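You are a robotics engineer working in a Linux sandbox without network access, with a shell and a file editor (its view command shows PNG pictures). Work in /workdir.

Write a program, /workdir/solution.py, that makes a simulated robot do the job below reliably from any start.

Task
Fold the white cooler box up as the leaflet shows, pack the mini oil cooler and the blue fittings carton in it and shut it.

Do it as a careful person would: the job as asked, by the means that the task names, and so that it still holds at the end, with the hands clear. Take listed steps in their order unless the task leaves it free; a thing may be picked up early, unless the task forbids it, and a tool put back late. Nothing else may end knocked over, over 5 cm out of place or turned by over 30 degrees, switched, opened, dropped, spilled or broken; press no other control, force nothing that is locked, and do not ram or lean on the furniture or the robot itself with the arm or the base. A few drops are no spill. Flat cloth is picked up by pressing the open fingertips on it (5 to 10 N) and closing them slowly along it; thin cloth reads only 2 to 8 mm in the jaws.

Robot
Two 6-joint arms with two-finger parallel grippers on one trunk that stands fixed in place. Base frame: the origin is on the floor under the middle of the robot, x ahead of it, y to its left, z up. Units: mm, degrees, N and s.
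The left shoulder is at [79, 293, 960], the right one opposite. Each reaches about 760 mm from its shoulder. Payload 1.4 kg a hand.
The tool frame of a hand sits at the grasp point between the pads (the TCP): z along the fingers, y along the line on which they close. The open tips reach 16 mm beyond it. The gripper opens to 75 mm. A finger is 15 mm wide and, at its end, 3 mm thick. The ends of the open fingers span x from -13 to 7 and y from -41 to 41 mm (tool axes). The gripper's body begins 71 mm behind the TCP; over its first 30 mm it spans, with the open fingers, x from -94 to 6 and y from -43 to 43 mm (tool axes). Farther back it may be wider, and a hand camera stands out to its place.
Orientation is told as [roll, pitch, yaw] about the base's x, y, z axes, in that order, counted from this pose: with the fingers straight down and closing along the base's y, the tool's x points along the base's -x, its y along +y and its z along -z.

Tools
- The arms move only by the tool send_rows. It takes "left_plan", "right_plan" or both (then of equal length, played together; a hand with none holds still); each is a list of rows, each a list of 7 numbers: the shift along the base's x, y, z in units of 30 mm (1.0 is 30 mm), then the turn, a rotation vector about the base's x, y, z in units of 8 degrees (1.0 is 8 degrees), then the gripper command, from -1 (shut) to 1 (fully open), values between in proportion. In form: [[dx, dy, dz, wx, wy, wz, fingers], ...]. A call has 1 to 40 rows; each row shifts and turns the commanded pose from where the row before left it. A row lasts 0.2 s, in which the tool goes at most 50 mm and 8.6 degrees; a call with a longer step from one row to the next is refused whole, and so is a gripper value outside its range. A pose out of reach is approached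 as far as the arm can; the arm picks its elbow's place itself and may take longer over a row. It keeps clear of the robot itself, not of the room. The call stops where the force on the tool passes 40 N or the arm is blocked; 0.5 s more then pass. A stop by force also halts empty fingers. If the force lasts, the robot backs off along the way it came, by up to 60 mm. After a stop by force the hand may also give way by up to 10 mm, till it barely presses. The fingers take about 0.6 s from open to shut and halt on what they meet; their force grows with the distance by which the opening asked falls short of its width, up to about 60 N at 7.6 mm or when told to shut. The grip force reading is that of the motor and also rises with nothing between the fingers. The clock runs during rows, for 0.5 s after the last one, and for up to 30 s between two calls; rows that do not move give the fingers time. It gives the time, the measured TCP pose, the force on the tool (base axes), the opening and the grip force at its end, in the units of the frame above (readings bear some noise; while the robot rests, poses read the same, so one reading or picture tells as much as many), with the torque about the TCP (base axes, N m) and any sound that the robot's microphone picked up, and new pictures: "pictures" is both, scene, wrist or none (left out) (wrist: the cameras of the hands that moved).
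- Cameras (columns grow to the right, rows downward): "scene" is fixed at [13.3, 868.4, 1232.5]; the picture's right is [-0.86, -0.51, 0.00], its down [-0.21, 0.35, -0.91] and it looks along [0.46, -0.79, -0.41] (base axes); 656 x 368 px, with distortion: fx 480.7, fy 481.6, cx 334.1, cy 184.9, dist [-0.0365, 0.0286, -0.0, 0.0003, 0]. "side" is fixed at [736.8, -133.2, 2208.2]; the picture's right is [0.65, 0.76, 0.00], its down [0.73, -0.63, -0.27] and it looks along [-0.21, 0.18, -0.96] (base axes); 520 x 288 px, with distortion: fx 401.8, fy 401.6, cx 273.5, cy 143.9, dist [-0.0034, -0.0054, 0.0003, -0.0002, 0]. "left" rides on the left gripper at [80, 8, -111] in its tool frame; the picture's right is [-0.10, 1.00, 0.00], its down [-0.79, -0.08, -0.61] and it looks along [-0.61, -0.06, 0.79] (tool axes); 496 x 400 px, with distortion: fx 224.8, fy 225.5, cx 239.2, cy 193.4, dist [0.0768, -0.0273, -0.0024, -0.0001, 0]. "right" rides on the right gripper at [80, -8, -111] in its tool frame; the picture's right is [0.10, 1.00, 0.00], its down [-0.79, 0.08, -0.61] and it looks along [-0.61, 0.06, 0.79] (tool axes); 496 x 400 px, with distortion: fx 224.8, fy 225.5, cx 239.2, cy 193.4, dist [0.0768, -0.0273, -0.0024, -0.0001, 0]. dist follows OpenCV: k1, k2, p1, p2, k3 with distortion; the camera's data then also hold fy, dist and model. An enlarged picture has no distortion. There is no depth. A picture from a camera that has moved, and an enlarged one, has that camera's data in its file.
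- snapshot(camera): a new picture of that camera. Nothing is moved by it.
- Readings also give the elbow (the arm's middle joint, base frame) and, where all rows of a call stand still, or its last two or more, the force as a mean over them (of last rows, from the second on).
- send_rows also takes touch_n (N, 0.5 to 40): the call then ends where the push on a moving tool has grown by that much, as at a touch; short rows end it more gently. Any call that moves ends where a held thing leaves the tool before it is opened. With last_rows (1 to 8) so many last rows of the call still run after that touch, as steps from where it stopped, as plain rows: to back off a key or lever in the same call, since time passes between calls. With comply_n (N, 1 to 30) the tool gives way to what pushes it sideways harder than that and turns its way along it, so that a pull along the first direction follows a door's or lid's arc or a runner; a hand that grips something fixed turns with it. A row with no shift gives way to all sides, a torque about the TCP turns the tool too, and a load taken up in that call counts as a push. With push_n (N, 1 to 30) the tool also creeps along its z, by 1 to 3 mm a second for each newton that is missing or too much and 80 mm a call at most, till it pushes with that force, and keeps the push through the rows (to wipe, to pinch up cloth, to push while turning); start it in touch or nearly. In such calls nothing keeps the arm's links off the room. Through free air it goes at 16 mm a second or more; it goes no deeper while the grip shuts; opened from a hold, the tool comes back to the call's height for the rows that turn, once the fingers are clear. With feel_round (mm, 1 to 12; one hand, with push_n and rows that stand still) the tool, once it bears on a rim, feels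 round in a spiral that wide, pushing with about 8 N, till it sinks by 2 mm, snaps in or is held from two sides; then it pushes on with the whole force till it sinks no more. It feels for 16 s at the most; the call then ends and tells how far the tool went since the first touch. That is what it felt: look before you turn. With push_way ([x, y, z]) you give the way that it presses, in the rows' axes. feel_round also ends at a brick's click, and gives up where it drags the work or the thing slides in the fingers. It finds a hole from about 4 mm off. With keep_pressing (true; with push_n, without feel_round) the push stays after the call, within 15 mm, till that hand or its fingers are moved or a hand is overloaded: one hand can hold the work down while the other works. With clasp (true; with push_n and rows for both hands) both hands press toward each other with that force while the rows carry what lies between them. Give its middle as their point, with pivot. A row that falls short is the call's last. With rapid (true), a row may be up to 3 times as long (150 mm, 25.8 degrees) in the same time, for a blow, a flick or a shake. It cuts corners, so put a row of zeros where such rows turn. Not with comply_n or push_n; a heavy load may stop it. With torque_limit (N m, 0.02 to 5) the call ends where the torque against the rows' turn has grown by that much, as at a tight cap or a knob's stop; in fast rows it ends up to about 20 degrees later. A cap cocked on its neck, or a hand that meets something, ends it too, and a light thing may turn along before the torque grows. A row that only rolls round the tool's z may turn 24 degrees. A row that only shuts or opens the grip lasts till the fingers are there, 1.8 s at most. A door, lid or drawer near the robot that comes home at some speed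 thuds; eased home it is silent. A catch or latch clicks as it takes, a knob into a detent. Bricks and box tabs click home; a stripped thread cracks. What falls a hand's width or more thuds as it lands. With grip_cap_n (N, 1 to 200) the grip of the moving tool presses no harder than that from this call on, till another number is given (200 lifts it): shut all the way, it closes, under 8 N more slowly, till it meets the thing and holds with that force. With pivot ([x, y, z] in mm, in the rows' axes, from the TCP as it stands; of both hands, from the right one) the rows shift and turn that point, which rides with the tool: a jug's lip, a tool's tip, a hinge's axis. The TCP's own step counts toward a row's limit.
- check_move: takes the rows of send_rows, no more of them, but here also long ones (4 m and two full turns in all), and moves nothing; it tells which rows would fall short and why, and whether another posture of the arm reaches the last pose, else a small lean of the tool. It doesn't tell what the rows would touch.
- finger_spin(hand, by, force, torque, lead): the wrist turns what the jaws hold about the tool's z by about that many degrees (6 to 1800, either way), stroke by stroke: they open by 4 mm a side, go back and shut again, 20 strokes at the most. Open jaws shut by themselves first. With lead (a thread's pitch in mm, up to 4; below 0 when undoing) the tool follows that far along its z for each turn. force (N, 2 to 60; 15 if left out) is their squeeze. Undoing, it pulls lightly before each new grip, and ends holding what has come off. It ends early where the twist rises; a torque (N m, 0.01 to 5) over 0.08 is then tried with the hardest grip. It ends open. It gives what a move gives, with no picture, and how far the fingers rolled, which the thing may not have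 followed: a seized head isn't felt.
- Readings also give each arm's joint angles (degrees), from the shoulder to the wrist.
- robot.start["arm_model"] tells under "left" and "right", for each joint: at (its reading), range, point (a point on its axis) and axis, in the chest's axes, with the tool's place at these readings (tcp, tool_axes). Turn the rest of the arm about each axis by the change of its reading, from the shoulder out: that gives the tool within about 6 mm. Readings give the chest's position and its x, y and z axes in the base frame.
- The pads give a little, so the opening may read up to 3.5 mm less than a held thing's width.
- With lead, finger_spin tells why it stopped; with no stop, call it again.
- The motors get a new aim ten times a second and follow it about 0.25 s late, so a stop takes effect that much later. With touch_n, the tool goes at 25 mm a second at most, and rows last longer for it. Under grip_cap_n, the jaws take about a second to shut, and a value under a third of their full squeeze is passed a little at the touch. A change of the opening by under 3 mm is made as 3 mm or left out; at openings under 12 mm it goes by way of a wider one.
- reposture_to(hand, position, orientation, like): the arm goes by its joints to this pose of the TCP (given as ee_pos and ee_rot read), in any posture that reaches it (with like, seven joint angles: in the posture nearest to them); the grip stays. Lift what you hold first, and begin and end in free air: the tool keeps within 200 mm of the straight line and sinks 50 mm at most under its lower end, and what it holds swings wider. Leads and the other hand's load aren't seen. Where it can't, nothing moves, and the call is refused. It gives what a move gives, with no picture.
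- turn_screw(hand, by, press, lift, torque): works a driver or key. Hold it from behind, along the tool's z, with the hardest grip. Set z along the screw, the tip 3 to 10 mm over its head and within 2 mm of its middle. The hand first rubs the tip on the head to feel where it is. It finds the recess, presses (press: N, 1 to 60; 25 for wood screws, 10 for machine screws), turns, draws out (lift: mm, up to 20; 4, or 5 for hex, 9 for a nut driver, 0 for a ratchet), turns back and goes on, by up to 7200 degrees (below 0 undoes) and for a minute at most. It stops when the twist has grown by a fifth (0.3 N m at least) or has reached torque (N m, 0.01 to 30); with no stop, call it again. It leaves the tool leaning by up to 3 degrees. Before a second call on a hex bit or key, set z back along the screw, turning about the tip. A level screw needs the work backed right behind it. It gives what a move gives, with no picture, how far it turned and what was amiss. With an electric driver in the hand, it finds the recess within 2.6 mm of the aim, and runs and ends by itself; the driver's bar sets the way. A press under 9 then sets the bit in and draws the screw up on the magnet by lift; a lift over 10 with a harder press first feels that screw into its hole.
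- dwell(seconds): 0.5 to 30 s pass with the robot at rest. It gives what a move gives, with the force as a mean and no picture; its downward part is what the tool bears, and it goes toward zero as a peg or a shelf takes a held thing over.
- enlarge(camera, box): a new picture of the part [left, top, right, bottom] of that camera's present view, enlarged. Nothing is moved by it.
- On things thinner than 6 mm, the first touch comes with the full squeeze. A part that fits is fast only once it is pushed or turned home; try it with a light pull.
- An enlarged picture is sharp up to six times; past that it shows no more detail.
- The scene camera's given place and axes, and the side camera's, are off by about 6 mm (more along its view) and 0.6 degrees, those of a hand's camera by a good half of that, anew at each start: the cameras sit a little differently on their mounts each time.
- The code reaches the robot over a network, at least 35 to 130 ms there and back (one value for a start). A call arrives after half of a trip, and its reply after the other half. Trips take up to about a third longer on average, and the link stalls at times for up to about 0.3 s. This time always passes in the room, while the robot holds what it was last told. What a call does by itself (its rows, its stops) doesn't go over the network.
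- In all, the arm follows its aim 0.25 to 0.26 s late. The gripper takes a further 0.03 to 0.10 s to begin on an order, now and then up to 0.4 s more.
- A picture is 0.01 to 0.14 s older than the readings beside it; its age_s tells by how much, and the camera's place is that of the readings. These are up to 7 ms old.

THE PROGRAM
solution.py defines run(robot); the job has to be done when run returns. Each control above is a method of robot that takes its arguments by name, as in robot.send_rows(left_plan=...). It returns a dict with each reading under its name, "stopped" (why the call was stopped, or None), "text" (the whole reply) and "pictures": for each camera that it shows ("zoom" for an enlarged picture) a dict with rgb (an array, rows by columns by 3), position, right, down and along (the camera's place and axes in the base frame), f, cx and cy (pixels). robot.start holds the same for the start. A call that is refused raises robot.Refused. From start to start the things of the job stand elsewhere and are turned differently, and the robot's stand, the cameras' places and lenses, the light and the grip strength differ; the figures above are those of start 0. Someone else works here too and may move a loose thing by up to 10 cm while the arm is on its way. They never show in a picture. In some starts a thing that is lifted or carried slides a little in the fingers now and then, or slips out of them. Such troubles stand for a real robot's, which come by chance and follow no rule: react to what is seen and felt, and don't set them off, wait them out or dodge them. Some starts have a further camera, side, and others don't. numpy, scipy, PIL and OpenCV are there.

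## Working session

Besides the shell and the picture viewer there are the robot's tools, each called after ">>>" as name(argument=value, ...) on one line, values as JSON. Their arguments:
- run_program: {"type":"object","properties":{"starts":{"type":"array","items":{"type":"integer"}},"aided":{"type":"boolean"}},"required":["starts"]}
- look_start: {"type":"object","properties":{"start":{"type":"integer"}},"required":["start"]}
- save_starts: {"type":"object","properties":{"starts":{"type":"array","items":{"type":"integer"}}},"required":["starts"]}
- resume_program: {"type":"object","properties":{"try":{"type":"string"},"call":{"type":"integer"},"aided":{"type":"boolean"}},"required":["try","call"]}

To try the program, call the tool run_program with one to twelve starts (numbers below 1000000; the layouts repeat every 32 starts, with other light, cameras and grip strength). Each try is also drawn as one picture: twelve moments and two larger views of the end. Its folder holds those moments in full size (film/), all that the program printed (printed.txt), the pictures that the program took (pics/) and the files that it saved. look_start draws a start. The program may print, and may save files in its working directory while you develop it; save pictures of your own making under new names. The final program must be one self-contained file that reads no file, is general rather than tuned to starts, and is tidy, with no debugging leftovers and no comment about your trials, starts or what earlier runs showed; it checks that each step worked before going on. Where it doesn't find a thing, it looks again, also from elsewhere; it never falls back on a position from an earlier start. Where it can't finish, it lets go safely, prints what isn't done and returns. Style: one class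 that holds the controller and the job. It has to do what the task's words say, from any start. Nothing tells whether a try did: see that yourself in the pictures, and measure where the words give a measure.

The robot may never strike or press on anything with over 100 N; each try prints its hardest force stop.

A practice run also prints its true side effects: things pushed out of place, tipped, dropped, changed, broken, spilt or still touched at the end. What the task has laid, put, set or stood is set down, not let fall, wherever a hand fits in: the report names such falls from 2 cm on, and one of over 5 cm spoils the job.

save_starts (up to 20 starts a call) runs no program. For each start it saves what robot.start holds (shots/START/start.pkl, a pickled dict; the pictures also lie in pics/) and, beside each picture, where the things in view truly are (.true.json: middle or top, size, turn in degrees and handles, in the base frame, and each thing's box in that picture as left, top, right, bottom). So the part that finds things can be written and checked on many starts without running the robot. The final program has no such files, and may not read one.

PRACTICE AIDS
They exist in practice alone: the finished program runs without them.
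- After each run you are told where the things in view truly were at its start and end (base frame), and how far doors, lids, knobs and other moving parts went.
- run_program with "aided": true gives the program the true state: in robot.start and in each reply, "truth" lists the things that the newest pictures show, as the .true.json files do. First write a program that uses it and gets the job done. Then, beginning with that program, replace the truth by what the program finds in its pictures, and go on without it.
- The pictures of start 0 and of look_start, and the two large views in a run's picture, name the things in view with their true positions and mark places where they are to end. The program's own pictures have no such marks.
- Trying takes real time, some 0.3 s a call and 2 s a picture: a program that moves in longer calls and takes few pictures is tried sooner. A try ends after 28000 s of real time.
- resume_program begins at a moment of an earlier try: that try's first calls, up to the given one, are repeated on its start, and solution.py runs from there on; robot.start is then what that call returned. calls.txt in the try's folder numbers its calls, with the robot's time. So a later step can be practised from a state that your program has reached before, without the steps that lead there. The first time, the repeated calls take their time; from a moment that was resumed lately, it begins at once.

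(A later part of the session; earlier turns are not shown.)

>>> run_program(starts=[1025,1026,1029,1031,1035,1039,1040,1042])

```text
start 1025: the program ran to its end; ended at 1034 s after 680 calls; force stops 0; side effects: none; picture: runs/097_start1025/film.png
truly, at the start (base frame, mm): white cooler box middle [459.0, 56.0, 741.0], turned 17.0 degrees; mini oil cooler middle [700.0, -159.0, 753.0], turned -178.0 degrees; white cooler box inside top [459.0, 58.0, 743.0], turned 17.0 degrees; blue fittings carton middle [406.0, -182.0, 753.0], turned -140.0 degrees; white cooler box lid flap middle [383.0, 313.0, 741.0], turned to 0.0 degrees (shut 90.0, open 0.0); folded blue t-shirt middle [532.0, 566.0, 769.0], turned -89.0 degrees; white cooler box left lid wing middle [307.0, 205.0, 741.0], turned to 0.0 degrees (shut 90.0, open 0.0); white cooler box lid middle [407.0, 232.0, 741.0], turned to 0.0 degrees (shut 90.0, open 0.0); folded blue t-shirt middle [540.0, 557.0, 749.0], turned -91.0 degrees; white cooler box right lid wing middle [506.0, 264.0, 741.0], turned to 0.0 degrees (shut 90.0, open 0.0); white cooler box left back ear middle [323.0, 113.0, 741.0], turned to 0.0 degrees (shut 90.0, open 0.0); white cooler box back wall middle [432.0, 147.0, 741.0], turned to -0.0 degrees (shut 90.0, open 0.0)
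truly, at the end (base frame, mm): white cooler box middle [403.0, 20.0, 741.0], turned 10.0 degrees; mini oil cooler middle [396.0, 51.0, 756.0], turned -170.0 degrees; white cooler box inside top [402.0, 21.0, 743.0], turned 10.0 degrees; blue fittings carton middle [389.0, -6.0, 756.0], turned -170.0 degrees; white cooler box left back ear middle [325.0, 75.0, 764.0], turned to 89.5 degrees (shut 90.0, open 0.0); white cooler box back wall middle [390.0, 90.0, 764.0], turned to 89.5 degrees (shut 90.0, open 0.0); white cooler box left front ear middle [353.0, -59.0, 764.0], turned to 89.6 degrees (shut 90.0, open 0.0); white cooler box wall top middle [415.0, -48.0, 787.0], turned to 82.0 degrees (shut 90.0, open 0.0); white cooler box lid middle [402.0, 25.0, 783.0], turned to 93.2 degrees (shut 90.0, open 0.0); white cooler box front wall middle [416.0, -51.0, 764.0], turned to 89.4 degrees (shut 90.0, open 0.0); white cooler box left lid wing middle [317.0, 8.0, 766.0], turned to 93.3 degrees (shut 90.0, open 0.0); white cooler box inner wall middle [414.0, -44.0, 765.0], turned to 97.0 degrees (shut 90.0, open 0.0); white cooler box right back ear middle [456.0, 99.0, 764.0], turned to 89.5 degrees (shut 90.0, open 0.0); white cooler box left side middle [312.0, 3.0, 764.0], turned to 89.5 degrees (shut 90.0, open 0.0); white cooler box lid flap middle [414.0, -40.0, 762.0], turned to 86.9 degrees (shut 90.0, open 0.0); white cooler box right front ear middle [477.0, -36.0, 764.0], turned to 89.6 degrees (shut 90.0, open 0.0)
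truly, parts that move: white cooler box lid flap turns from 90 (shut) to 0 (open) degrees: 0 at the start, 0 to 113.4 on the way, 86.9 at the end; white cooler box left lid wing turns from 90 (shut) to 0 (open) degrees: 0 at the start, 0 to 159.6 on the way, 93.3 at the end; white cooler box lid turns from 90 (shut) to 0 (open) degrees: 0 at the start, -0.5 to 93.2 on the way, 93.2 at the end; white cooler box right lid wing turns from 90 (shut) to 0 (open) degrees: 0 at the start, 0 to 161.1 on the way, 94.3 at the end; white cooler box left back ear turns from 90 (shut) to 0 (open) degrees: 0 at the start, -13.9 to 151.5 on the way, 89.5 at the end; white cooler box back wall turns from 90 (shut) to 0 (open) degrees: -0 at the start, -2 to 90.6 on the way, 89.5 at the end; white cooler box left front ear turns from 90 (shut) to 0 (open) degrees: -0 at the start, -13.6 to 151.2 on the way, 89.6 at the end; white cooler box left side turns from 90 (shut) to 0 (open) degrees: 0 at the start, 0 to 142.6 on the way, 89.5 at the end

start 1026: the program ran to its end; ended at 872 s after 604 calls; force stops 0; side effects: none; picture: runs/097_start1026/film.png
truly, at the start (base frame, mm): white cooler box middle [399.0, 226.0, 741.0], turned -40.0 degrees; mini oil cooler middle [420.0, -91.0, 753.0], turned 22.0 degrees; white cooler box inside top [400.0, 227.0, 743.0], turned -40.0 degrees; blue fittings carton middle [328.0, 9.0, 753.0], turned 11.0 degrees; white cooler box left side middle [312.0, 300.0, 741.0], turned to 0.0 degrees (shut 90.0, open 0.0); white cooler box left front ear middle [249.0, 226.0, 741.0], turned to -0.0 degrees (shut 90.0, open 0.0); white cooler box front wall middle [337.0, 154.0, 741.0], turned to -0.0 degrees (shut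 90.0, open 0.0); white cooler box wall top middle [321.0, 134.0, 741.0], turned to -0.0 degrees (shut 90.0, open 0.0); white cooler box inner wall middle [304.0, 115.0, 741.0], turned to 0.0 degrees (shut 90.0, open 0.0); white cooler box left back ear middle [372.0, 371.0, 741.0], turned to 0.0 degrees (shut 90.0, open 0.0); white cooler box back wall middle [460.0, 297.0, 741.0], turned to -0.0 degrees (shut 90.0, open 0.0); white cooler box right side middle [485.0, 152.0, 741.0], turned to 0.0 degrees (shut 90.0, open 0.0); white cooler box right front ear middle [423.0, 78.0, 741.0], turned to -0.0 degrees (shut 90.0, open 0.0); white cooler box right back ear middle [546.0, 223.0, 741.0], turned to 0.0 degrees (shut 90.0, open 0.0); white cooler box left lid wing middle [440.0, 435.0, 741.0], turned to 0.0 degrees (shut 90.0, open 0.0); white cooler box lid middle [517.0, 365.0, 741.0], turned to 0.0 degrees (shut 90.0, open 0.0)
truly, at the end (base frame, mm): white cooler box middle [409.0, 44.0, 741.0], turned 9.0 degrees; mini oil cooler middle [403.0, 72.0, 756.0], turned 10.0 degrees; white cooler box inside top [409.0, 45.0, 743.0], turned 9.0 degrees; blue fittings carton middle [394.0, 16.0, 756.0], turned 9.0 degrees; white cooler box left back ear middle [333.0, 100.0, 764.0], turned to 89.4 degrees (shut 90.0, open 0.0); white cooler box back wall middle [397.0, 115.0, 764.0], turned to 87.4 degrees (shut 90.0, open 0.0); white cooler box lid middle [408.0, 51.0, 783.0], turned to 95.5 degrees (shut 90.0, open 0.0); white cooler box left lid wing middle [322.0, 34.0, 766.0], turned to 87.7 degrees (shut 90.0, open 0.0); white cooler box left side middle [319.0, 29.0, 764.0], turned to 89.7 degrees (shut 90.0, open 0.0); white cooler box right back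 ear middle [463.0, 122.0, 764.0], turned to 89.4 degrees (shut 90.0, open 0.0); white cooler box left front ear middle [358.0, -34.0, 764.0], turned to 89.6 degrees (shut 90.0, open 0.0); white cooler box wall top middle [420.0, -24.0, 786.0], turned to 92.1 degrees (shut 90.0, open 0.0); white cooler box front wall middle [421.0, -27.0, 764.0], turned to 89.4 degrees (shut 90.0, open 0.0); white cooler box inner wall middle [420.0, -20.0, 764.0], turned to 87.0 degrees (shut 90.0, open 0.0); white cooler box lid flap middle [419.0, -16.0, 762.0], turned to 84.1 degrees (shut 90.0, open 0.0); white cooler box right lid wing middle [495.0, 63.0, 766.0], turned to 87.6 degrees (shut 90.0, open 0.0)
truly, parts that move: white cooler box left side turns from 90 (shut) to 0 (open) degrees: 0 at the start, 0 to 147.2 on the way, 89.7 at the end; white cooler box left front ear turns from 90 (shut) to 0 (open) degrees: -0 at the start, -26.1 to 150.8 on the way, 89.6 at the end; white cooler box front wall turns from 90 (shut) to 0 (open) degrees: -0 at the start, -0.3 to 90.6 on the way, 89.4 at the end; white cooler box wall top turns from 90 (shut) to 0 (open) degrees: -0 at the start, -0 to 98.3 on the way, 92.1 at the end; white cooler box inner wall turns from 90 (shut) to 0 (open) degrees: 0 at the start, 0 to 108.6 on the way, 87 at the end; white cooler box left back ear turns from 90 (shut) to 0 (open) degrees: 0 at the start, -26.6 to 151.7 on the way, 89.4 at the end; white cooler box back wall turns from 90 (shut) to 0 (open) degrees: -0 at the start, -0.6 to 90.6 on the way, 87.4 at the end; white cooler box right side turns from 90 (shut) to 0 (open) degrees: 0 at the start, -0.1 to 146.8 on the way, 89.7 at the end

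start 1029: the program ran to its end; ended at 1029 s after 656 calls; force stops 0; side effects: none; picture: runs/097_start1029/film.png
truly, at the start (base frame, mm): white cooler box middle [435.0, 35.0, 741.0], turned 21.0 degrees; mini oil cooler middle [445.0, -208.0, 753.0], turned 168.0 degrees; white cooler box inside top [435.0, 37.0, 743.0], turned 21.0 degrees; blue fittings carton middle [324.0, -217.0, 753.0], turned -93.0 degrees; white cooler box left back ear middle [296.0, 83.0, 741.0], turned to 0.0 degrees (shut 90.0, open 0.0); white cooler box back wall middle [402.0, 124.0, 741.0], turned to -0.0 degrees (shut 90.0, open 0.0); white cooler box left lid wing middle [273.0, 173.0, 741.0], turned to 0.0 degrees (shut 90.0, open 0.0); white cooler box left front ear middle [363.0, -95.0, 741.0], turned to -0.0 degrees (shut 90.0, open 0.0); white cooler box left side middle [329.0, -5.0, 741.0], turned to 0.0 degrees (shut 90.0, open 0.0); white cooler box lid middle [371.0, 207.0, 741.0], turned to 0.0 degrees (shut 90.0, open 0.0); white cooler box inner wall middle [487.0, -101.0, 741.0], turned to 0.0 degrees (shut 90.0, open 0.0); white cooler box wall top middle [478.0, -77.0, 741.0], turned to -0.0 degrees (shut 90.0, open 0.0); white cooler box front wall middle [469.0, -53.0, 741.0], turned to -0.0 degrees (shut 90.0, open 0.0); white cooler box lid flap middle [341.0, 286.0, 741.0], turned to 0.0 degrees (shut 90.0, open 0.0); white cooler box right back ear middle [509.0, 163.0, 741.0], turned to 0.0 degrees (shut 90.0, open 0.0); white cooler box right lid wing middle [467.0, 246.0, 741.0], turned to 0.0 degrees (shut 90.0, open 0.0)
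truly, at the end (base frame, mm): white cooler box middle [413.0, 14.0, 741.0], turned 10.0 degrees; mini oil cooler middle [415.0, 41.0, 756.0], turned -171.0 degrees; white cooler box inside top [413.0, 15.0, 743.0], turned 10.0 degrees; blue fittings carton middle [400.0, -15.0, 756.0], turned -170.0 degrees; white cooler box left back ear middle [336.0, 69.0, 764.0], turned to 89.4 degrees (shut 90.0, open 0.0); white cooler box back wall middle [400.0, 85.0, 764.0], turned to 87.4 degrees (shut 90.0, open 0.0); white cooler box left front ear middle [364.0, -65.0, 764.0], turned to 89.6 degrees (shut 90.0, open 0.0); white cooler box wall top middle [426.0, -54.0, 786.0], turned to 91.0 degrees (shut 90.0, open 0.0); white cooler box lid middle [412.0, 21.0, 783.0], turned to 95.4 degrees (shut 90.0, open 0.0); white cooler box front wall middle [427.0, -57.0, 764.0], turned to 89.3 degrees (shut 90.0, open 0.0); white cooler box left lid wing middle [328.0, 3.0, 766.0], turned to 95.2 degrees (shut 90.0, open 0.0); white cooler box inner wall middle [425.0, -50.0, 764.0], turned to 88.1 degrees (shut 90.0, open 0.0); white cooler box lid flap middle [424.0, -45.0, 762.0], turned to 84.1 degrees (shut 90.0, open 0.0); white cooler box left side middle [323.0, -3.0, 764.0], turned to 89.7 degrees (shut 90.0, open 0.0); white cooler box right front ear middle [488.0, -42.0, 764.0], turned to 89.6 degrees (shut 90.0, open 0.0); white cooler box right lid wing middle [497.0, 34.0, 766.0], turned to 93.5 degrees (shut 90.0, open 0.0)
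truly, parts that move: white cooler box left back ear turns from 90 (shut) to 0 (open) degrees: 0 at the start, -73.5 to 151.1 on the way, 89.4 at the end; white cooler box back wall turns from 90 (shut) to 0 (open) degrees: -0 at the start, -0.7 to 90.6 on the way, 87.4 at the end; white cooler box left lid wing turns from 90 (shut) to 0 (open) degrees: 0 at the start, 0 to 162.2 on the way, 95.2 at the end; white cooler box left front ear turns from 90 (shut) to 0 (open) degrees: -0 at the start, -73 to 151.4 on the way, 89.6 at the end; white cooler box left side turns from 90 (shut) to 0 (open) degrees: 0 at the start, 0 to 160.9 on the way, 89.7 at the end; white cooler box lid turns from 90 (shut) to 0 (open) degrees: 0 at the start, -0.1 to 95.4 on the way, 95.4 at the end; white cooler box inner wall turns from 90 (shut) to 0 (open) degrees: 0 at the start, 0 to 109.4 on the way, 88.1 at the end; white cooler box wall top turns from 90 (shut) to 0 (open) degrees: -0 at the start, -0.2 to 98.1 on the way, 91 at the end

start 1031: the program ran to its end; ended at 880 s after 575 calls; force stops 0; side effects: none; picture: runs/097_start1031/film.png
truly, at the start (base frame, mm): white cooler box middle [361.0, 72.0, 741.0], turned -53.0 degrees; mini oil cooler middle [518.0, -102.0, 753.0], turned 15.0 degrees; white cooler box inside top [362.0, 73.0, 743.0], turned -53.0 degrees; blue fittings carton middle [274.0, -141.0, 753.0], turned 8.0 degrees; white cooler box left side middle [293.0, 163.0, 741.0], turned to 0.0 degrees (shut 90.0, open 0.0); white cooler box right front ear middle [352.0, -78.0, 741.0], turned to -0.0 degrees (shut 90.0, open 0.0); white cooler box front wall middle [285.0, 15.0, 741.0], turned to -0.0 degrees (shut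 90.0, open 0.0); white cooler box left front ear middle [215.0, 105.0, 741.0], turned to -0.0 degrees (shut 90.0, open 0.0); white cooler box wall top middle [265.0, 0.0, 741.0], turned to -0.0 degrees (shut 90.0, open 0.0); white cooler box back wall middle [437.0, 128.0, 741.0], turned to -0.0 degrees (shut 90.0, open 0.0); white cooler box left back ear middle [368.0, 219.0, 741.0], turned to 0.0 degrees (shut 90.0, open 0.0); white cooler box inner wall middle [244.0, -15.0, 741.0], turned to 0.0 degrees (shut 90.0, open 0.0); white cooler box right side middle [429.0, -20.0, 741.0], turned to 0.0 degrees (shut 90.0, open 0.0); white cooler box right back ear middle [504.0, 36.0, 741.0], turned to 0.0 degrees (shut 90.0, open 0.0); white cooler box lid middle [508.0, 181.0, 741.0], turned to 0.0 degrees (shut 90.0, open 0.0); white cooler box left lid wing middle [448.0, 266.0, 741.0], turned to 0.0 degrees (shut 90.0, open 0.0)
truly, at the end (base frame, mm): white cooler box middle [402.0, 45.0, 741.0], turned 10.0 degrees; mini oil cooler middle [393.0, 72.0, 756.0], turned 9.0 degrees; white cooler box inside top [401.0, 46.0, 743.0], turned 10.0 degrees; blue fittings carton middle [391.0, 19.0, 756.0], turned 10.0 degrees; white cooler box left back ear middle [324.0, 100.0, 764.0], turned to 89.4 degrees (shut 90.0, open 0.0); white cooler box back wall middle [389.0, 116.0, 764.0], turned to 87.4 degrees (shut 90.0, open 0.0); white cooler box lid middle [401.0, 51.0, 783.0], turned to 95.5 degrees (shut 90.0, open 0.0); white cooler box left lid wing middle [315.0, 34.0, 766.0], turned to 87.7 degrees (shut 90.0, open 0.0); white cooler box left side middle [312.0, 28.0, 764.0], turned to 89.8 degrees (shut 90.0, open 0.0); white cooler box right back ear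 middle [455.0, 124.0, 764.0], turned to 89.4 degrees (shut 90.0, open 0.0); white cooler box left front ear middle [352.0, -34.0, 764.0], turned to 89.6 degrees (shut 90.0, open 0.0); white cooler box wall top middle [414.0, -23.0, 786.0], turned to 93.7 degrees (shut 90.0, open 0.0); white cooler box front wall middle [415.0, -26.0, 764.0], turned to 89.4 degrees (shut 90.0, open 0.0); white cooler box inner wall middle [413.0, -19.0, 764.0], turned to 85.4 degrees (shut 90.0, open 0.0); white cooler box lid flap middle [413.0, -15.0, 762.0], turned to 84.1 degrees (shut 90.0, open 0.0); white cooler box right lid wing middle [485.0, 65.0, 766.0], turned to 94.6 degrees (shut 90.0, open 0.0)
truly, parts that move: white cooler box left side turns from 90 (shut) to 0 (open) degrees: 0 at the start, 0 to 143.7 on the way, 89.8 at the end; white cooler box right front ear turns from 90 (shut) to 0 (open) degrees: -0 at the start, -21.7 to 144.6 on the way, 89.6 at the end; white cooler box front wall turns from 90 (shut) to 0 (open) degrees: -0 at the start, -0.3 to 90.7 on the way, 89.4 at the end; white cooler box left front ear turns from 90 (shut) to 0 (open) degrees: -0 at the start, -16.8 to 151.6 on the way, 89.6 at the end; white cooler box wall top turns from 90 (shut) to 0 (open) degrees: -0 at the start, -0 to 98.7 on the way, 93.7 at the end; white cooler box back wall turns from 90 (shut) to 0 (open) degrees: -0 at the start, -1.3 to 90.6 on the way, 87.4 at the end; white cooler box left back ear turns from 90 (shut) to 0 (open) degrees: 0 at the start, -17.2 to 151.5 on the way, 89.4 at the end; white cooler box inner wall turns from 90 (shut) to 0 (open) degrees: 0 at the start, 0 to 109 on the way, 85.4 at the end

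start 1035: the program ran to its end; ended at 890 s after 599 calls; force stops 0; side effects: none; picture: runs/097_start1035/film.png
truly, at the start (base frame, mm): white cooler box middle [401.0, 101.0, 741.0], turned -122.0 degrees; mini oil cooler middle [316.0, -157.0, 753.0], turned 82.0 degrees; white cooler box inside top [403.0, 100.0, 743.0], turned -122.0 degrees; blue fittings carton middle [491.0, -129.0, 753.0], turned -38.0 degrees; white cooler box front wall middle [321.0, 150.0, 741.0], turned to -0.0 degrees (shut 90.0, open 0.0); white cooler box wall top middle [299.0, 164.0, 741.0], turned to -0.0 degrees (shut 90.0, open 0.0); white cooler box right front ear middle [259.0, 54.0, 741.0], turned to -0.0 degrees (shut 90.0, open 0.0); white cooler box inner wall middle [277.0, 177.0, 741.0], turned to -0.0 degrees (shut 90.0, open 0.0); white cooler box right back ear middle [422.0, -45.0, 741.0], turned to 0.0 degrees (shut 90.0, open 0.0); white cooler box right side middle [342.0, 4.0, 741.0], turned to 0.0 degrees (shut 90.0, open 0.0); white cooler box right lid wing middle [505.0, -85.0, 741.0], turned to 0.0 degrees (shut 90.0, open 0.0); white cooler box left front ear middle [379.0, 249.0, 741.0], turned to -0.0 degrees (shut 90.0, open 0.0); white cooler box left side middle [461.0, 198.0, 741.0], turned to 0.0 degrees (shut 90.0, open 0.0); white cooler box back wall middle [482.0, 51.0, 741.0], turned to -0.0 degrees (shut 90.0, open 0.0); white cooler box left back ear middle [541.0, 149.0, 741.0], turned to 0.0 degrees (shut 90.0, open 0.0); white cooler box lid middle [558.0, 5.0, 741.0], turned to -0.0 degrees (shut 90.0, open 0.0)
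truly, at the end (base frame, mm): white cooler box middle [398.0, 19.0, 741.0], turned 12.0 degrees; mini oil cooler middle [391.0, 46.0, 756.0], turned 11.0 degrees; white cooler box inside top [397.0, 21.0, 743.0], turned 12.0 degrees; blue fittings carton middle [386.0, -8.0, 756.0], turned 14.0 degrees; white cooler box left back ear middle [319.0, 73.0, 764.0], turned to 89.4 degrees (shut 90.0, open 0.0); white cooler box left front ear middle [350.0, -61.0, 764.0], turned to 89.6 degrees (shut 90.0, open 0.0); white cooler box wall top middle [412.0, -48.0, 786.0], turned to 94.2 degrees (shut 90.0, open 0.0); white cooler box back wall middle [383.0, 90.0, 764.0], turned to 87.4 degrees (shut 90.0, open 0.0); white cooler box front wall middle [412.0, -51.0, 764.0], turned to 89.4 degrees (shut 90.0, open 0.0); white cooler box lid middle [396.0, 26.0, 783.0], turned to 95.4 degrees (shut 90.0, open 0.0); white cooler box inner wall middle [411.0, -44.0, 764.0], turned to 84.9 degrees (shut 90.0, open 0.0); white cooler box lid flap middle [410.0, -40.0, 762.0], turned to 84.1 degrees (shut 90.0, open 0.0); white cooler box left side middle [308.0, 0.0, 764.0], turned to 89.8 degrees (shut 90.0, open 0.0); white cooler box left lid wing middle [311.0, 6.0, 766.0], turned to 88.2 degrees (shut 90.0, open 0.0); white cooler box right lid wing middle [480.0, 41.0, 766.0], turned to 95.9 degrees (shut 90.0, open 0.0); white cooler box right side middle [487.0, 38.0, 764.0], turned to 89.8 degrees (shut 90.0, open 0.0)
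truly, parts that move: white cooler box front wall turns from 90 (shut) to 0 (open) degrees: -0 at the start, -0.3 to 90.6 on the way, 89.4 at the end; white cooler box wall top turns from 90 (shut) to 0 (open) degrees: -0 at the start, -0 to 98.3 on the way, 94.2 at the end; white cooler box right front ear turns from 90 (shut) to 0 (open) degrees: -0 at the start, -25.9 to 150.9 on the way, 89.6 at the end; white cooler box inner wall turns from 90 (shut) to 0 (open) degrees: -0 at the start, -0.7 to 110.4 on the way, 84.9 at the end; white cooler box right back ear turns from 90 (shut) to 0 (open) degrees: 0 at the start, -26.4 to 150.6 on the way, 89.4 at the end; white cooler box right side turns from 90 (shut) to 0 (open) degrees: 0 at the start, 0 to 147.1 on the way, 89.8 at the end; white cooler box right lid wing turns from 90 (shut) to 0 (open) degrees: 0 at the start, -0.1 to 163.8 on the way, 95.9 at the end; white cooler box left front ear turns from 90 (shut) to 0 (open) degrees: -0 at the start, -27.8 to 151.7 on the way, 89.6 at the end

start 1039: the program ran to its end; ended at 924 s after 615 calls; force stops 0; side effects: none; picture: runs/097_start1039/film.png
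truly, at the start (base frame, mm): white cooler box middle [382.0, 125.0, 741.0], turned -98.0 degrees; mini oil cooler middle [443.0, -175.0, 753.0], turned -5.0 degrees; white cooler box inside top [383.0, 125.0, 743.0], turned -98.0 degrees; blue fittings carton middle [327.0, -108.0, 753.0], turned -174.0 degrees; white cooler box front wall middle [288.0, 138.0, 741.0], turned to -0.0 degrees (shut 90.0, open 0.0); white cooler box wall top middle [263.0, 142.0, 741.0], turned to -0.0 degrees (shut 90.0, open 0.0); white cooler box inner wall middle [237.0, 146.0, 741.0], turned to 0.0 degrees (shut 90.0, open 0.0); white cooler box left front ear middle [302.0, 252.0, 741.0], turned to -0.0 degrees (shut 90.0, open 0.0); white cooler box right front ear middle [269.0, 26.0, 741.0], turned to -0.0 degrees (shut 90.0, open 0.0); white cooler box left side middle [398.0, 238.0, 741.0], turned to 0.0 degrees (shut 90.0, open 0.0); white cooler box right side middle [365.0, 12.0, 741.0], turned to 0.0 degrees (shut 90.0, open 0.0); white cooler box back wall middle [475.0, 111.0, 741.0], turned to -0.0 degrees (shut 90.0, open 0.0); white cooler box left back ear middle [491.0, 224.0, 741.0], turned to 0.0 degrees (shut 90.0, open 0.0); white cooler box right back ear middle [458.0, -1.0, 741.0], turned to 0.0 degrees (shut 90.0, open 0.0); white cooler box lid middle [563.0, 98.0, 741.0], turned to -0.0 degrees (shut 90.0, open 0.0); white cooler box left lid wing middle [581.0, 201.0, 741.0], turned to 0.0 degrees (shut 90.0, open 0.0)
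truly, at the end (base frame, mm): white cooler box middle [416.0, 50.0, 741.0], turned 9.0 degrees; mini oil cooler middle [417.0, 78.0, 756.0], turned 9.0 degrees; white cooler box inside top [416.0, 52.0, 743.0], turned 9.0 degrees; blue fittings carton middle [404.0, 22.0, 756.0], turned -171.0 degrees; white cooler box left back ear middle [340.0, 107.0, 764.0], turned to 89.4 degrees (shut 90.0, open 0.0); white cooler box back wall middle [405.0, 122.0, 764.0], turned to 87.4 degrees (shut 90.0, open 0.0); white cooler box lid middle [415.0, 57.0, 783.0], turned to 95.5 degrees (shut 90.0, open 0.0); white cooler box left lid wing middle [331.0, 42.0, 766.0], turned to 94.7 degrees (shut 90.0, open 0.0); white cooler box left side middle [326.0, 36.0, 764.0], turned to 89.7 degrees (shut 90.0, open 0.0); white cooler box right back ear middle [471.0, 128.0, 764.0], turned to 89.4 degrees (shut 90.0, open 0.0); white cooler box left front ear middle [364.0, -27.0, 764.0], turned to 89.6 degrees (shut 90.0, open 0.0); white cooler box wall top middle [427.0, -18.0, 786.0], turned to 93.1 degrees (shut 90.0, open 0.0); white cooler box right lid wing middle [502.0, 68.0, 766.0], turned to 87.7 degrees (shut 90.0, open 0.0); white cooler box front wall middle [427.0, -21.0, 764.0], turned to 89.4 degrees (shut 90.0, open 0.0); white cooler box lid flap middle [426.0, -10.0, 762.0], turned to 84.1 degrees (shut 90.0, open 0.0); white cooler box inner wall middle [426.0, -14.0, 764.0], turned to 86.0 degrees (shut 90.0, open 0.0)
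truly, parts that move: white cooler box front wall turns from 90 (shut) to 0 (open) degrees: -0 at the start, -0.9 to 90.6 on the way, 89.4 at the end; white cooler box wall top turns from 90 (shut) to 0 (open) degrees: -0 at the start, -0 to 97.5 on the way, 93.1 at the end; white cooler box inner wall turns from 90 (shut) to 0 (open) degrees: 0 at the start, 0 to 109.1 on the way, 86 at the end; white cooler box left front ear turns from 90 (shut) to 0 (open) degrees: -0 at the start, -22.1 to 151.8 on the way, 89.6 at the end; white cooler box right front ear turns from 90 (shut) to 0 (open) degrees: -0 at the start, -17.1 to 151.4 on the way, 89.6 at the end; white cooler box left side turns from 90 (shut) to 0 (open) degrees: 0 at the start, 0 to 145.8 on the way, 89.7 at the end; white cooler box right side turns from 90 (shut) to 0 (open) degrees: 0 at the start, -0.1 to 143.8 on the way, 89.7 at the end; white cooler box back wall turns from 90 (shut) to 0 (open) degrees: -0 at the start, -0.6 to 90.6 on the way, 87.4 at the end

start 1040: the program ran to its end; ended at 1370 s after 811 calls; force stops 1, the hardest at 40 N; side effects: none; picture: runs/097_start1040/film.png
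truly, at the start (base frame, mm): white cooler box middle [476.0, 266.0, 741.0], turned -44.0 degrees; mini oil cooler middle [638.0, 54.0, 753.0], turned 161.0 degrees; white cooler box inside top [477.0, 267.0, 743.0], turned -44.0 degrees; blue fittings carton middle [484.0, -6.0, 753.0], turned 121.0 degrees; white cooler box left front ear middle [327.0, 276.0, 741.0], turned to -0.0 degrees (shut 90.0, open 0.0); white cooler box wall top middle [392.0, 179.0, 741.0], turned to -0.0 degrees (shut 90.0, open 0.0); white cooler box inner wall middle [375.0, 161.0, 741.0], turned to 0.0 degrees (shut 90.0, open 0.0); white cooler box front wall middle [410.0, 198.0, 741.0], turned to -0.0 degrees (shut 90.0, open 0.0); white cooler box left side middle [394.0, 345.0, 741.0], turned to 0.0 degrees (shut 90.0, open 0.0); white cooler box right front ear middle [491.0, 117.0, 741.0], turned to -0.0 degrees (shut 90.0, open 0.0); white cooler box left back ear middle [459.0, 412.0, 741.0], turned to 0.0 degrees (shut 90.0, open 0.0); white cooler box back wall middle [542.0, 333.0, 741.0], turned to -0.0 degrees (shut 90.0, open 0.0); white cooler box right side middle [558.0, 186.0, 741.0], turned to 0.0 degrees (shut 90.0, open 0.0); white cooler box right back ear middle [623.0, 254.0, 741.0], turned to 0.0 degrees (shut 90.0, open 0.0); white cooler box left lid wing middle [531.0, 472.0, 741.0], turned to 0.0 degrees (shut 90.0, open 0.0); white cooler box lid middle [604.0, 397.0, 741.0], turned to 0.0 degrees (shut 90.0, open 0.0)
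truly, at the end (base frame, mm): white cooler box middle [369.0, 13.0, 741.0], turned 10.0 degrees; mini oil cooler middle [618.0, -102.0, 753.0], turned -179.0 degrees; white cooler box inside top [369.0, 15.0, 743.0], turned 10.0 degrees; blue fittings carton middle [571.0, -30.0, 753.0], turned 180.0 degrees; white cooler box lid flap middle [323.0, 277.0, 742.0], turned to 0.2 degrees (shut 90.0, open 0.0); white cooler box right lid wing middle [440.0, 214.0, 742.0], turned to 0.3 degrees (shut 90.0, open 0.0); white cooler box lid middle [338.0, 194.0, 742.0], turned to -0.1 degrees (shut 90.0, open 0.0); white cooler box inner wall middle [386.0, -85.0, 780.0], turned to 66.6 degrees (shut 90.0, open 0.0); white cooler box wall top middle [389.0, -100.0, 761.0], turned to 47.2 degrees (shut 90.0, open 0.0); white cooler box right back ear middle [428.0, 94.0, 769.0], turned to 86.0 degrees (shut 90.0, open 0.0); white cooler box left lid wing middle [235.0, 179.0, 742.0], turned to 0.1 degrees (shut 90.0, open 0.0); white cooler box front wall middle [385.0, -78.0, 750.0], turned to 21.7 degrees (shut 90.0, open 0.0); white cooler box back wall middle [353.0, 106.0, 742.0], turned to 0.1 degrees (shut 90.0, open 0.0); white cooler box left front ear middle [319.0, -67.0, 765.0], turned to 86.4 degrees (shut 90.0, open 0.0); white cooler box left back ear middle [292.0, 71.0, 764.0], turned to 86.3 degrees (shut 90.0, open 0.0); white cooler box right front ear middle [490.0, -63.0, 761.0], turned to -18.7 degrees (shut 90.0, open 0.0)
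truly, parts that move: white cooler box left front ear turns from 90 (shut) to 0 (open) degrees: -0 at the start, -27.9 to 152.2 on the way, 86.4 at the end; white cooler box wall top turns from 90 (shut) to 0 (open) degrees: -0 at the start, -0 to 82.8 on the way, 47.2 at the end; white cooler box inner wall turns from 90 (shut) to 0 (open) degrees: 0 at the start, 0 to 113.4 on the way, 66.6 at the end; white cooler box front wall turns from 90 (shut) to 0 (open) degrees: -0 at the start, -0.3 to 90.7 on the way, 21.7 at the end; white cooler box left side turns from 90 (shut) to 0 (open) degrees: 0 at the start, 0 to 148.3 on the way, 89 at the end; white cooler box right front ear turns from 90 (shut) to 0 (open) degrees: -0 at the start, -37.2 to 0.4 on the way, -18.7 at the end; white cooler box left back ear turns from 90 (shut) to 0 (open) degrees: 0 at the start, -28.4 to 151.1 on the way, 86.3 at the end; white cooler box back wall turns from 90 (shut) to 0 (open) degrees: -0 at the start, -2 to 7.7 on the way, 0.1 at the end
Not done: could not lock the front wall

start 1042: the program ran to its end; ended at 787 s after 529 calls; force stops 0; side effects: none; picture: runs/097_start1042/film.png
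truly, at the start (base frame, mm): white cooler box middle [453.0, 164.0, 741.0], turned -51.0 degrees; mini oil cooler middle [629.0, -194.0, 753.0], turned 5.0 degrees; white cooler box inside top [455.0, 165.0, 743.0], turned -51.0 degrees; blue fittings carton middle [643.0, -86.0, 753.0], turned 10.0 degrees; white cooler box left front ear middle [306.0, 192.0, 741.0], turned to -0.0 degrees (shut 90.0, open 0.0); white cooler box wall top middle [360.0, 88.0, 741.0], turned to -0.0 degrees (shut 90.0, open 0.0); white cooler box inner wall middle [340.0, 72.0, 741.0], turned to 0.0 degrees (shut 90.0, open 0.0); white cooler box front wall middle [380.0, 105.0, 741.0], turned to -0.0 degrees (shut 90.0, open 0.0); white cooler box left side middle [382.0, 253.0, 741.0], turned to 0.0 degrees (shut 90.0, open 0.0); white cooler box left back ear middle [455.0, 311.0, 741.0], turned to 0.0 degrees (shut 90.0, open 0.0); white cooler box right front ear middle [450.0, 14.0, 741.0], turned to -0.0 degrees (shut 90.0, open 0.0); white cooler box back wall middle [527.0, 223.0, 741.0], turned to -0.0 degrees (shut 90.0, open 0.0); white cooler box right side middle [525.0, 75.0, 741.0], turned to 0.0 degrees (shut 90.0, open 0.0); white cooler box right back ear middle [598.0, 134.0, 741.0], turned to 0.0 degrees (shut 90.0, open 0.0); white cooler box left lid wing middle [533.0, 362.0, 741.0], turned to 0.0 degrees (shut 90.0, open 0.0); white cooler box lid middle [596.0, 279.0, 741.0], turned to 0.0 degrees (shut 90.0, open 0.0)
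truly, at the end (base frame, mm): white cooler box middle [420.0, 15.0, 741.0], turned 10.0 degrees; mini oil cooler middle [416.0, 45.0, 756.0], turned 11.0 degrees; white cooler box inside top [419.0, 17.0, 743.0], turned 10.0 degrees; blue fittings carton middle [422.0, -12.0, 756.0], turned 8.0 degrees; white cooler box left back ear middle [342.0, 71.0, 764.0], turned to 89.6 degrees (shut 90.0, open 0.0); white cooler box back wall middle [407.0, 87.0, 764.0], turned to 87.4 degrees (shut 90.0, open 0.0); white cooler box left front ear middle [370.0, -63.0, 764.0], turned to 89.6 degrees (shut 90.0, open 0.0); white cooler box wall top middle [432.0, -52.0, 787.0], turned to 86.0 degrees (shut 90.0, open 0.0); white cooler box lid middle [418.0, 22.0, 783.0], turned to 95.4 degrees (shut 90.0, open 0.0); white cooler box front wall middle [432.0, -55.0, 764.0], turned to 89.4 degrees (shut 90.0, open 0.0); white cooler box left lid wing middle [332.0, 5.0, 766.0], turned to 87.6 degrees (shut 90.0, open 0.0); white cooler box inner wall middle [431.0, -48.0, 765.0], turned to 93.0 degrees (shut 90.0, open 0.0); white cooler box right back ear middle [473.0, 94.0, 764.0], turned to 89.6 degrees (shut 90.0, open 0.0); white cooler box left side middle [329.0, -1.0, 764.0], turned to 89.7 degrees (shut 90.0, open 0.0); white cooler box lid flap middle [430.0, -44.0, 762.0], turned to 84.2 degrees (shut 90.0, open 0.0); white cooler box right front ear middle [494.0, -41.0, 764.0], turned to 89.6 degrees (shut 90.0, open 0.0)
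truly, parts that move: white cooler box left front ear turns from 90 (shut) to 0 (open) degrees: -0 at the start, -18.6 to 151.3 on the way, 89.6 at the end; white cooler box wall top turns from 90 (shut) to 0 (open) degrees: -0 at the start, -0 to 96.7 on the way, 86 at the end; white cooler box inner wall turns from 90 (shut) to 0 (open) degrees: 0 at the start, 0 to 109.3 on the way, 93 at the end; white cooler box front wall turns from 90 (shut) to 0 (open) degrees: -0 at the start, -0.4 to 90.7 on the way, 89.4 at the end; white cooler box left side turns from 90 (shut) to 0 (open) degrees: 0 at the start, 0 to 144.4 on the way, 89.7 at the end; white cooler box left back ear turns from 90 (shut) to 0 (open) degrees: 0 at the start, -19 to 151.3 on the way, 89.6 at the end; white cooler box right front ear turns from 90 (shut) to 0 (open) degrees: -0 at the start, -14.8 to 151.2 on the way, 89.6 at the end; white cooler box back wall turns from 90 (shut) to 0 (open) degrees: -0 at the start, -1.7 to 90.6 on the way, 87.4 at the end
```

View /workdir/runs/097_start1040/film.png

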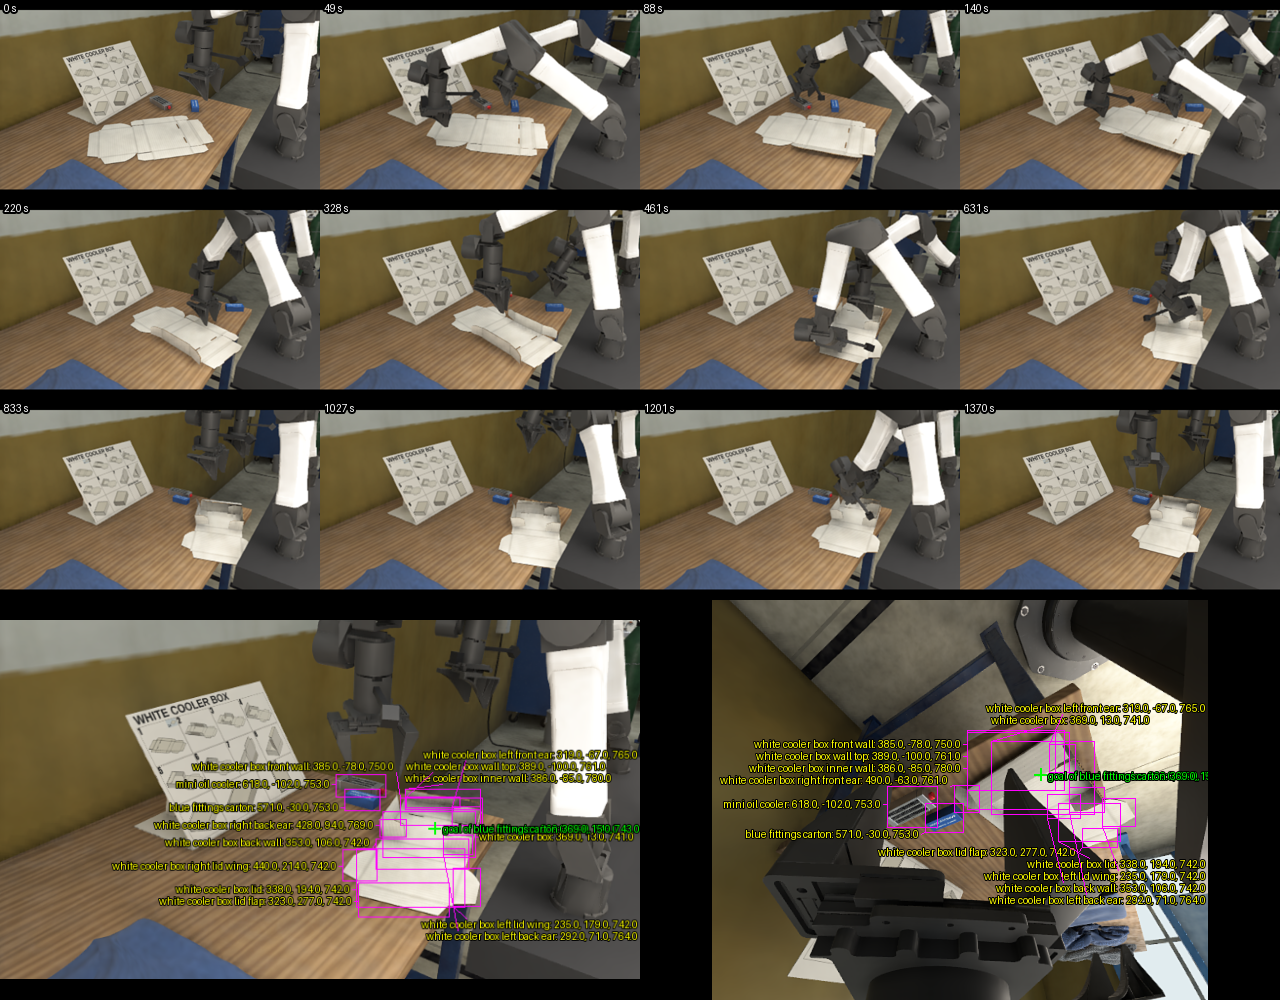

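```bash
cd /workdir; cp solution.py /tmp/final_097.py; ls runs/097_start1040/pics | wc -l; ls runs/097_start1040/pics | head -8; ls runs/097_start1040; grep -n "def ear" -B1 -A14 src/g_steps.py | cut -c1-250 | head -60; grep -n "def decide" -A12 src/d_see.py | cut -c1-250; grep -n "def unsure" -A3 src/d_see.py | cut -c1-250;  grep -n "def expect" -A6 src/d_see.py | cut -c1-250; grep -n "def fit(" -A32 src/d_see.py | cut -c1-250
```

```text
460
000_left.json
000_left.png
000_right.json
000_right.png
000_scene.json
000_scene.png
000_side.json
000_side.png
calls.txt
film
film.png
pics
printed.txt
solution.py
60-        s.call('dwell',seconds=3); s.move(hand,*keys[6:],grip_cap_n=40)
61:    def ear_keys(s,name,tilt,spin,gain,over):
62-        """An ear is gripped from above and turned in."""
63-        side,(x,y),(_,out)=HINGE[name]; way=np.sign(x); start,stands=s.folds[name],s.folds[side]
64-        def key(angle,width,place=None,upright=90,depth=15,**more):
65-            frame=lambda angle:s.box@panel(name,{side:upright,name:angle}); R=frame(angle)[:3,:3]@axes((-way,tan(tilt)*out,0),(0,spin*out,0))
66-            return Key(pose(at(frame(angle if place is None else place),(way*(134.4-depth),y+out*(31+4*(spin>0)),0)),R),width=width,**more)
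67-        first=start+gain; rest=.57*over-2; back=max(rest,first); grip=partial(key,width=3,shut=True)
68-        return [key(first,30,start,stands,-14),key(first,30,start,stands,rows=3),grip(first,rows=5),*map(grip,np.linspace(first,over,6)[1:]),
69-                grip((over+back)/2),grip(back,force=-2.5*UP,rows=5),key(back,20,rest,rows=2),key(back,20,rest,depth=-16)]
70:    def ears(s,name):
71-        overs={152:0,**{over:40-over*.1 for over in(120,95,70) if over>s.folds[name]*1.75+40}}
72-        spots=[(0,0),(50,0),(-50,0),(0,185),(0,-94),(50,185),(-50,185),(0,94),(0,265)]; swept=[cloud({**s.folds,name:angle},[name]) for angle in(45,90,150)]
73-        return variants(s.ear_keys,name,tilt=spread(.2,12,24),spin=EITHER,gain={0:0,28:4},over=overs),HINGE,partial(s.pins_on,spots,12,swept)
74:    def ear(s,name):
75-        hand,keys=s.begin(*s.ears(name)); s.expect(**{name:s.folds[name]}); s.move(hand,keys[1]); s.move(hand,keys[2],grip_cap_n=30)
76-        if s.width(hand)<1: raise Trouble('the ear is not in the fingers')
77-        s.expect(**{name:85}); s.tried[name]+=1; s.move(hand,*keys[3:8]); s.call('dwell',seconds=4); s.move(hand,*keys[8:],grip_cap_n=200)
78-    def roll_keys(s,along,tilt,spin):
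79-        """One fingertip pushes the inner wall up, over and down, with the other behind the front wall; then they grip the double wall and rock.
80-
81-        Once the wall top is creased, the inner wall gives little hold to push on, so the other fingertip stands the front wall up."""
82-        _,out,axis=s.crease_line('FW'); front,inner=s.folds['FW'],s.folds['WT']+s.folds['IW']; creased,hangs=inner>48,inner>78
83-        def key(point,lean,width,force,rows):
84-            R=s.slant(lean,tilt,spin); contact=(corner(R,-UP)[0],-np.sign(R[:,1]@out)*(width/2+1.5),16)
85-            return Key(pose(point,R,contact),force,width,contact,rows)
86-        def push(wall,flap,force,lean=38,y=-145,back=0,rows=2):
87-            bend=s.folds['IW']+1.5*force; T=s.box@panel('IW',{'FW':max(wall,front),'WT':max(flap,inner)-bend,'IW':bend})
88-            return key(at(T,(along,y,-1.5-back)),lean,37,T[:3,2]*force,rows)
114:    def decide(s,views,outcomes):
115-        """Expects that one of these sets of folds which best fits the pictures. The last one is the likeliest."""
116-        def suppose(folds): s.covariance=covariance.copy(); s.believe(state); s.expect(spread=7,**folds)
117-        def roughly(folds): suppose(folds); return sum(s.cover(view,s.state) for view in views)
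118-        def closely(folds):
119-            suppose(folds); fits=[(view,s.align(view,s.state,s.unsure(),(14,10,7,4,2.5))[0]) for view in views]
120-            merit=sum(s.rating(*fit)+s.cover(*fit)/60 for fit in fits)+5*(folds is outcomes[-1])
121-            return merit,{name:np.mean([fitted[FOLD[name]] for _,fitted in fits]) for name in folds}
122-        s.expect(**outcomes[-1])
123-        for view in views: s.fit(view,60,15,scan=False)
124-        state,covariance=s.state,s.covariance; likely=sorted(outcomes[:-2],key=roughly)[-7:]+outcomes[-2:]; suppose(max(map(closely,likely),key=itemgetter(0))[1])
125-        for view in views: s.fit(view)
126-    def attempts(s,view,radius,turn):
16:    def unsure(s): return [n for n in HINGE if s.covariance[FOLD[n],FOLD[n]]>15**2]
17-    def true_pose(s,hand): return reckon(hand,s.joints(hand),s.state[CAMERA[hand]])
18-    def joints(s,hand): return ik(hand,tool_pose(s.last,hand))
19-    def joints_for(s,hand,T):
9:    def expect(s,box=None,spread=35,**folds):
10-        """Notes what a step should have done to the box, leaving the pictures to tell."""
11-        state=s.state.copy(); s.doubt(BOX,(3,3,1.5)); s.doubt(FOLDS,2.*(abs(state[FOLDS])>5)*(np.diag(s.covariance)[FOLDS]<4**2))
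12-        if box is not None: state[BOX]=planar(box); s.doubt(BOX,(25,25,8))
13-        for name,angle in{**(LOCKED if s.is_locked() else{}),**folds}.items():
14-            i=FOLD[name]; state[i]=angle; s.covariance[i]=s.covariance[:,i]=0; s.doubt(i,spread if name in folds else 1)
15-        s.believe(state)
136:    def fit(s,view,radius=0,turn=0,scan=True):
137-        """Updates the estimate from a picture if the box is found in it, searching so far round if need be."""
138-        hidden=s.unsure(); best=(.55,None,None,s.covariance)
139-        for attempt in s.attempts(view,radius,turn):
140-            best=max(best,attempt,key=itemgetter(0))
141-            if best[0]>.75: break
142-        _,state,covariance,s.covariance=best
143-        if state is None: return False
144-        for name in s.unsure()*scan:
145-            scanned=s.scan(view,state,name)
146-            if scanned is not None: hidden.remove(name); state,covariance,_=s.align(view,scanned,hidden,(3,3,2.5))
147-        if covariance is None: return False
148-        view.eye=s.eye(view,state); s.accept(state,covariance)
149-        if view.name not in s.card:
150-            _,_,pixels,normals=s.features(view,state,np.ones(len(PANELS),bool)); s.card[view.name]=np.array([np.percentile(sample(c,pixels-4*normals),75) for c in cv2.split(view.camera['rgb'])])
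151-        return True
152-    def fit_fingers(s,hand):
153-        """Finds out from the open fingertips' outlines how the hand's camera sits."""
154-        outline=np.array([(6.5,6.3,-6),(6.5,3,16),(6.5,0,16),(-5,0,16),(-20,0,.5)]); shifts=np.array(list(itertools.product(range(-70,71,2),repeat=2)))
155-        ends=[(a+(b-a)*t,b-a) for a,b,count in zip(outline,outline[1:],(12,4,8,8)) for t in np.linspace(.15,.85,count)]; J=[]; offsets=[]
156-        for side in(1,-1):
157-            tool=inv(s.mount(hand,s.state)); points,along=np.swapaxes(ends,0,1); points=at(tool,(points+(0,s.width(hand)/2,0))*(1,side,1))
158-            x,y=project(s.robot.start['pictures'][hand],points[13]); camera=s.call('enlarge',camera=hand,box=[x-50,y-28,x+50,y+52])['pictures']['zoom']
159-            image=cv2.GaussianBlur(camera['rgb'][...,0].astype('f4'),(0,0),1.2); image/=np.percentile(image,80); pixels=project(camera,points); slopes=gradient(camera,points)
160-            along=np.einsum('nab,nb->na',slopes,along*(1,side,1)@tool[:3,:3].T); normals=side*along[:,::-1]*(1,-1)/norm(along)[:,None]
161-            outer,inner=(sample(image,pixels-normals*d+shifts[:,None]) for d in(4,-4)); best=shifts[np.clip((outer-inner)/(outer+.1),-.3,.3).sum(1).argmax()]
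162-            found,contrast=find_edges(image,pixels+best,normals,5); clear=contrast>.2
163-            if clear.mean()<.7 or clear[12:16].sum()<2: return False
164-            slopes=np.einsum('na,nab->nb',normals,slopes); rows=np.zeros((len(points),len(DOUBT))); rows[:,CAMERA[hand]][:,18:]=-np.c_[slopes,np.radians(np.cross(points,slopes))]
165-            J.append(rows[clear]); offsets.append((found+normals@best)[clear])
166-        J,offsets=np.vstack(J)/3,np.concatenate(offsets)/3; state,_=s.solve(s.state,J,offsets,99); offsets-=J@(state-s.state)
167-        if np.median(abs(offsets))>1: return False
168-        s.accept(*s.solve(state,J,offsets,1)); return True
```

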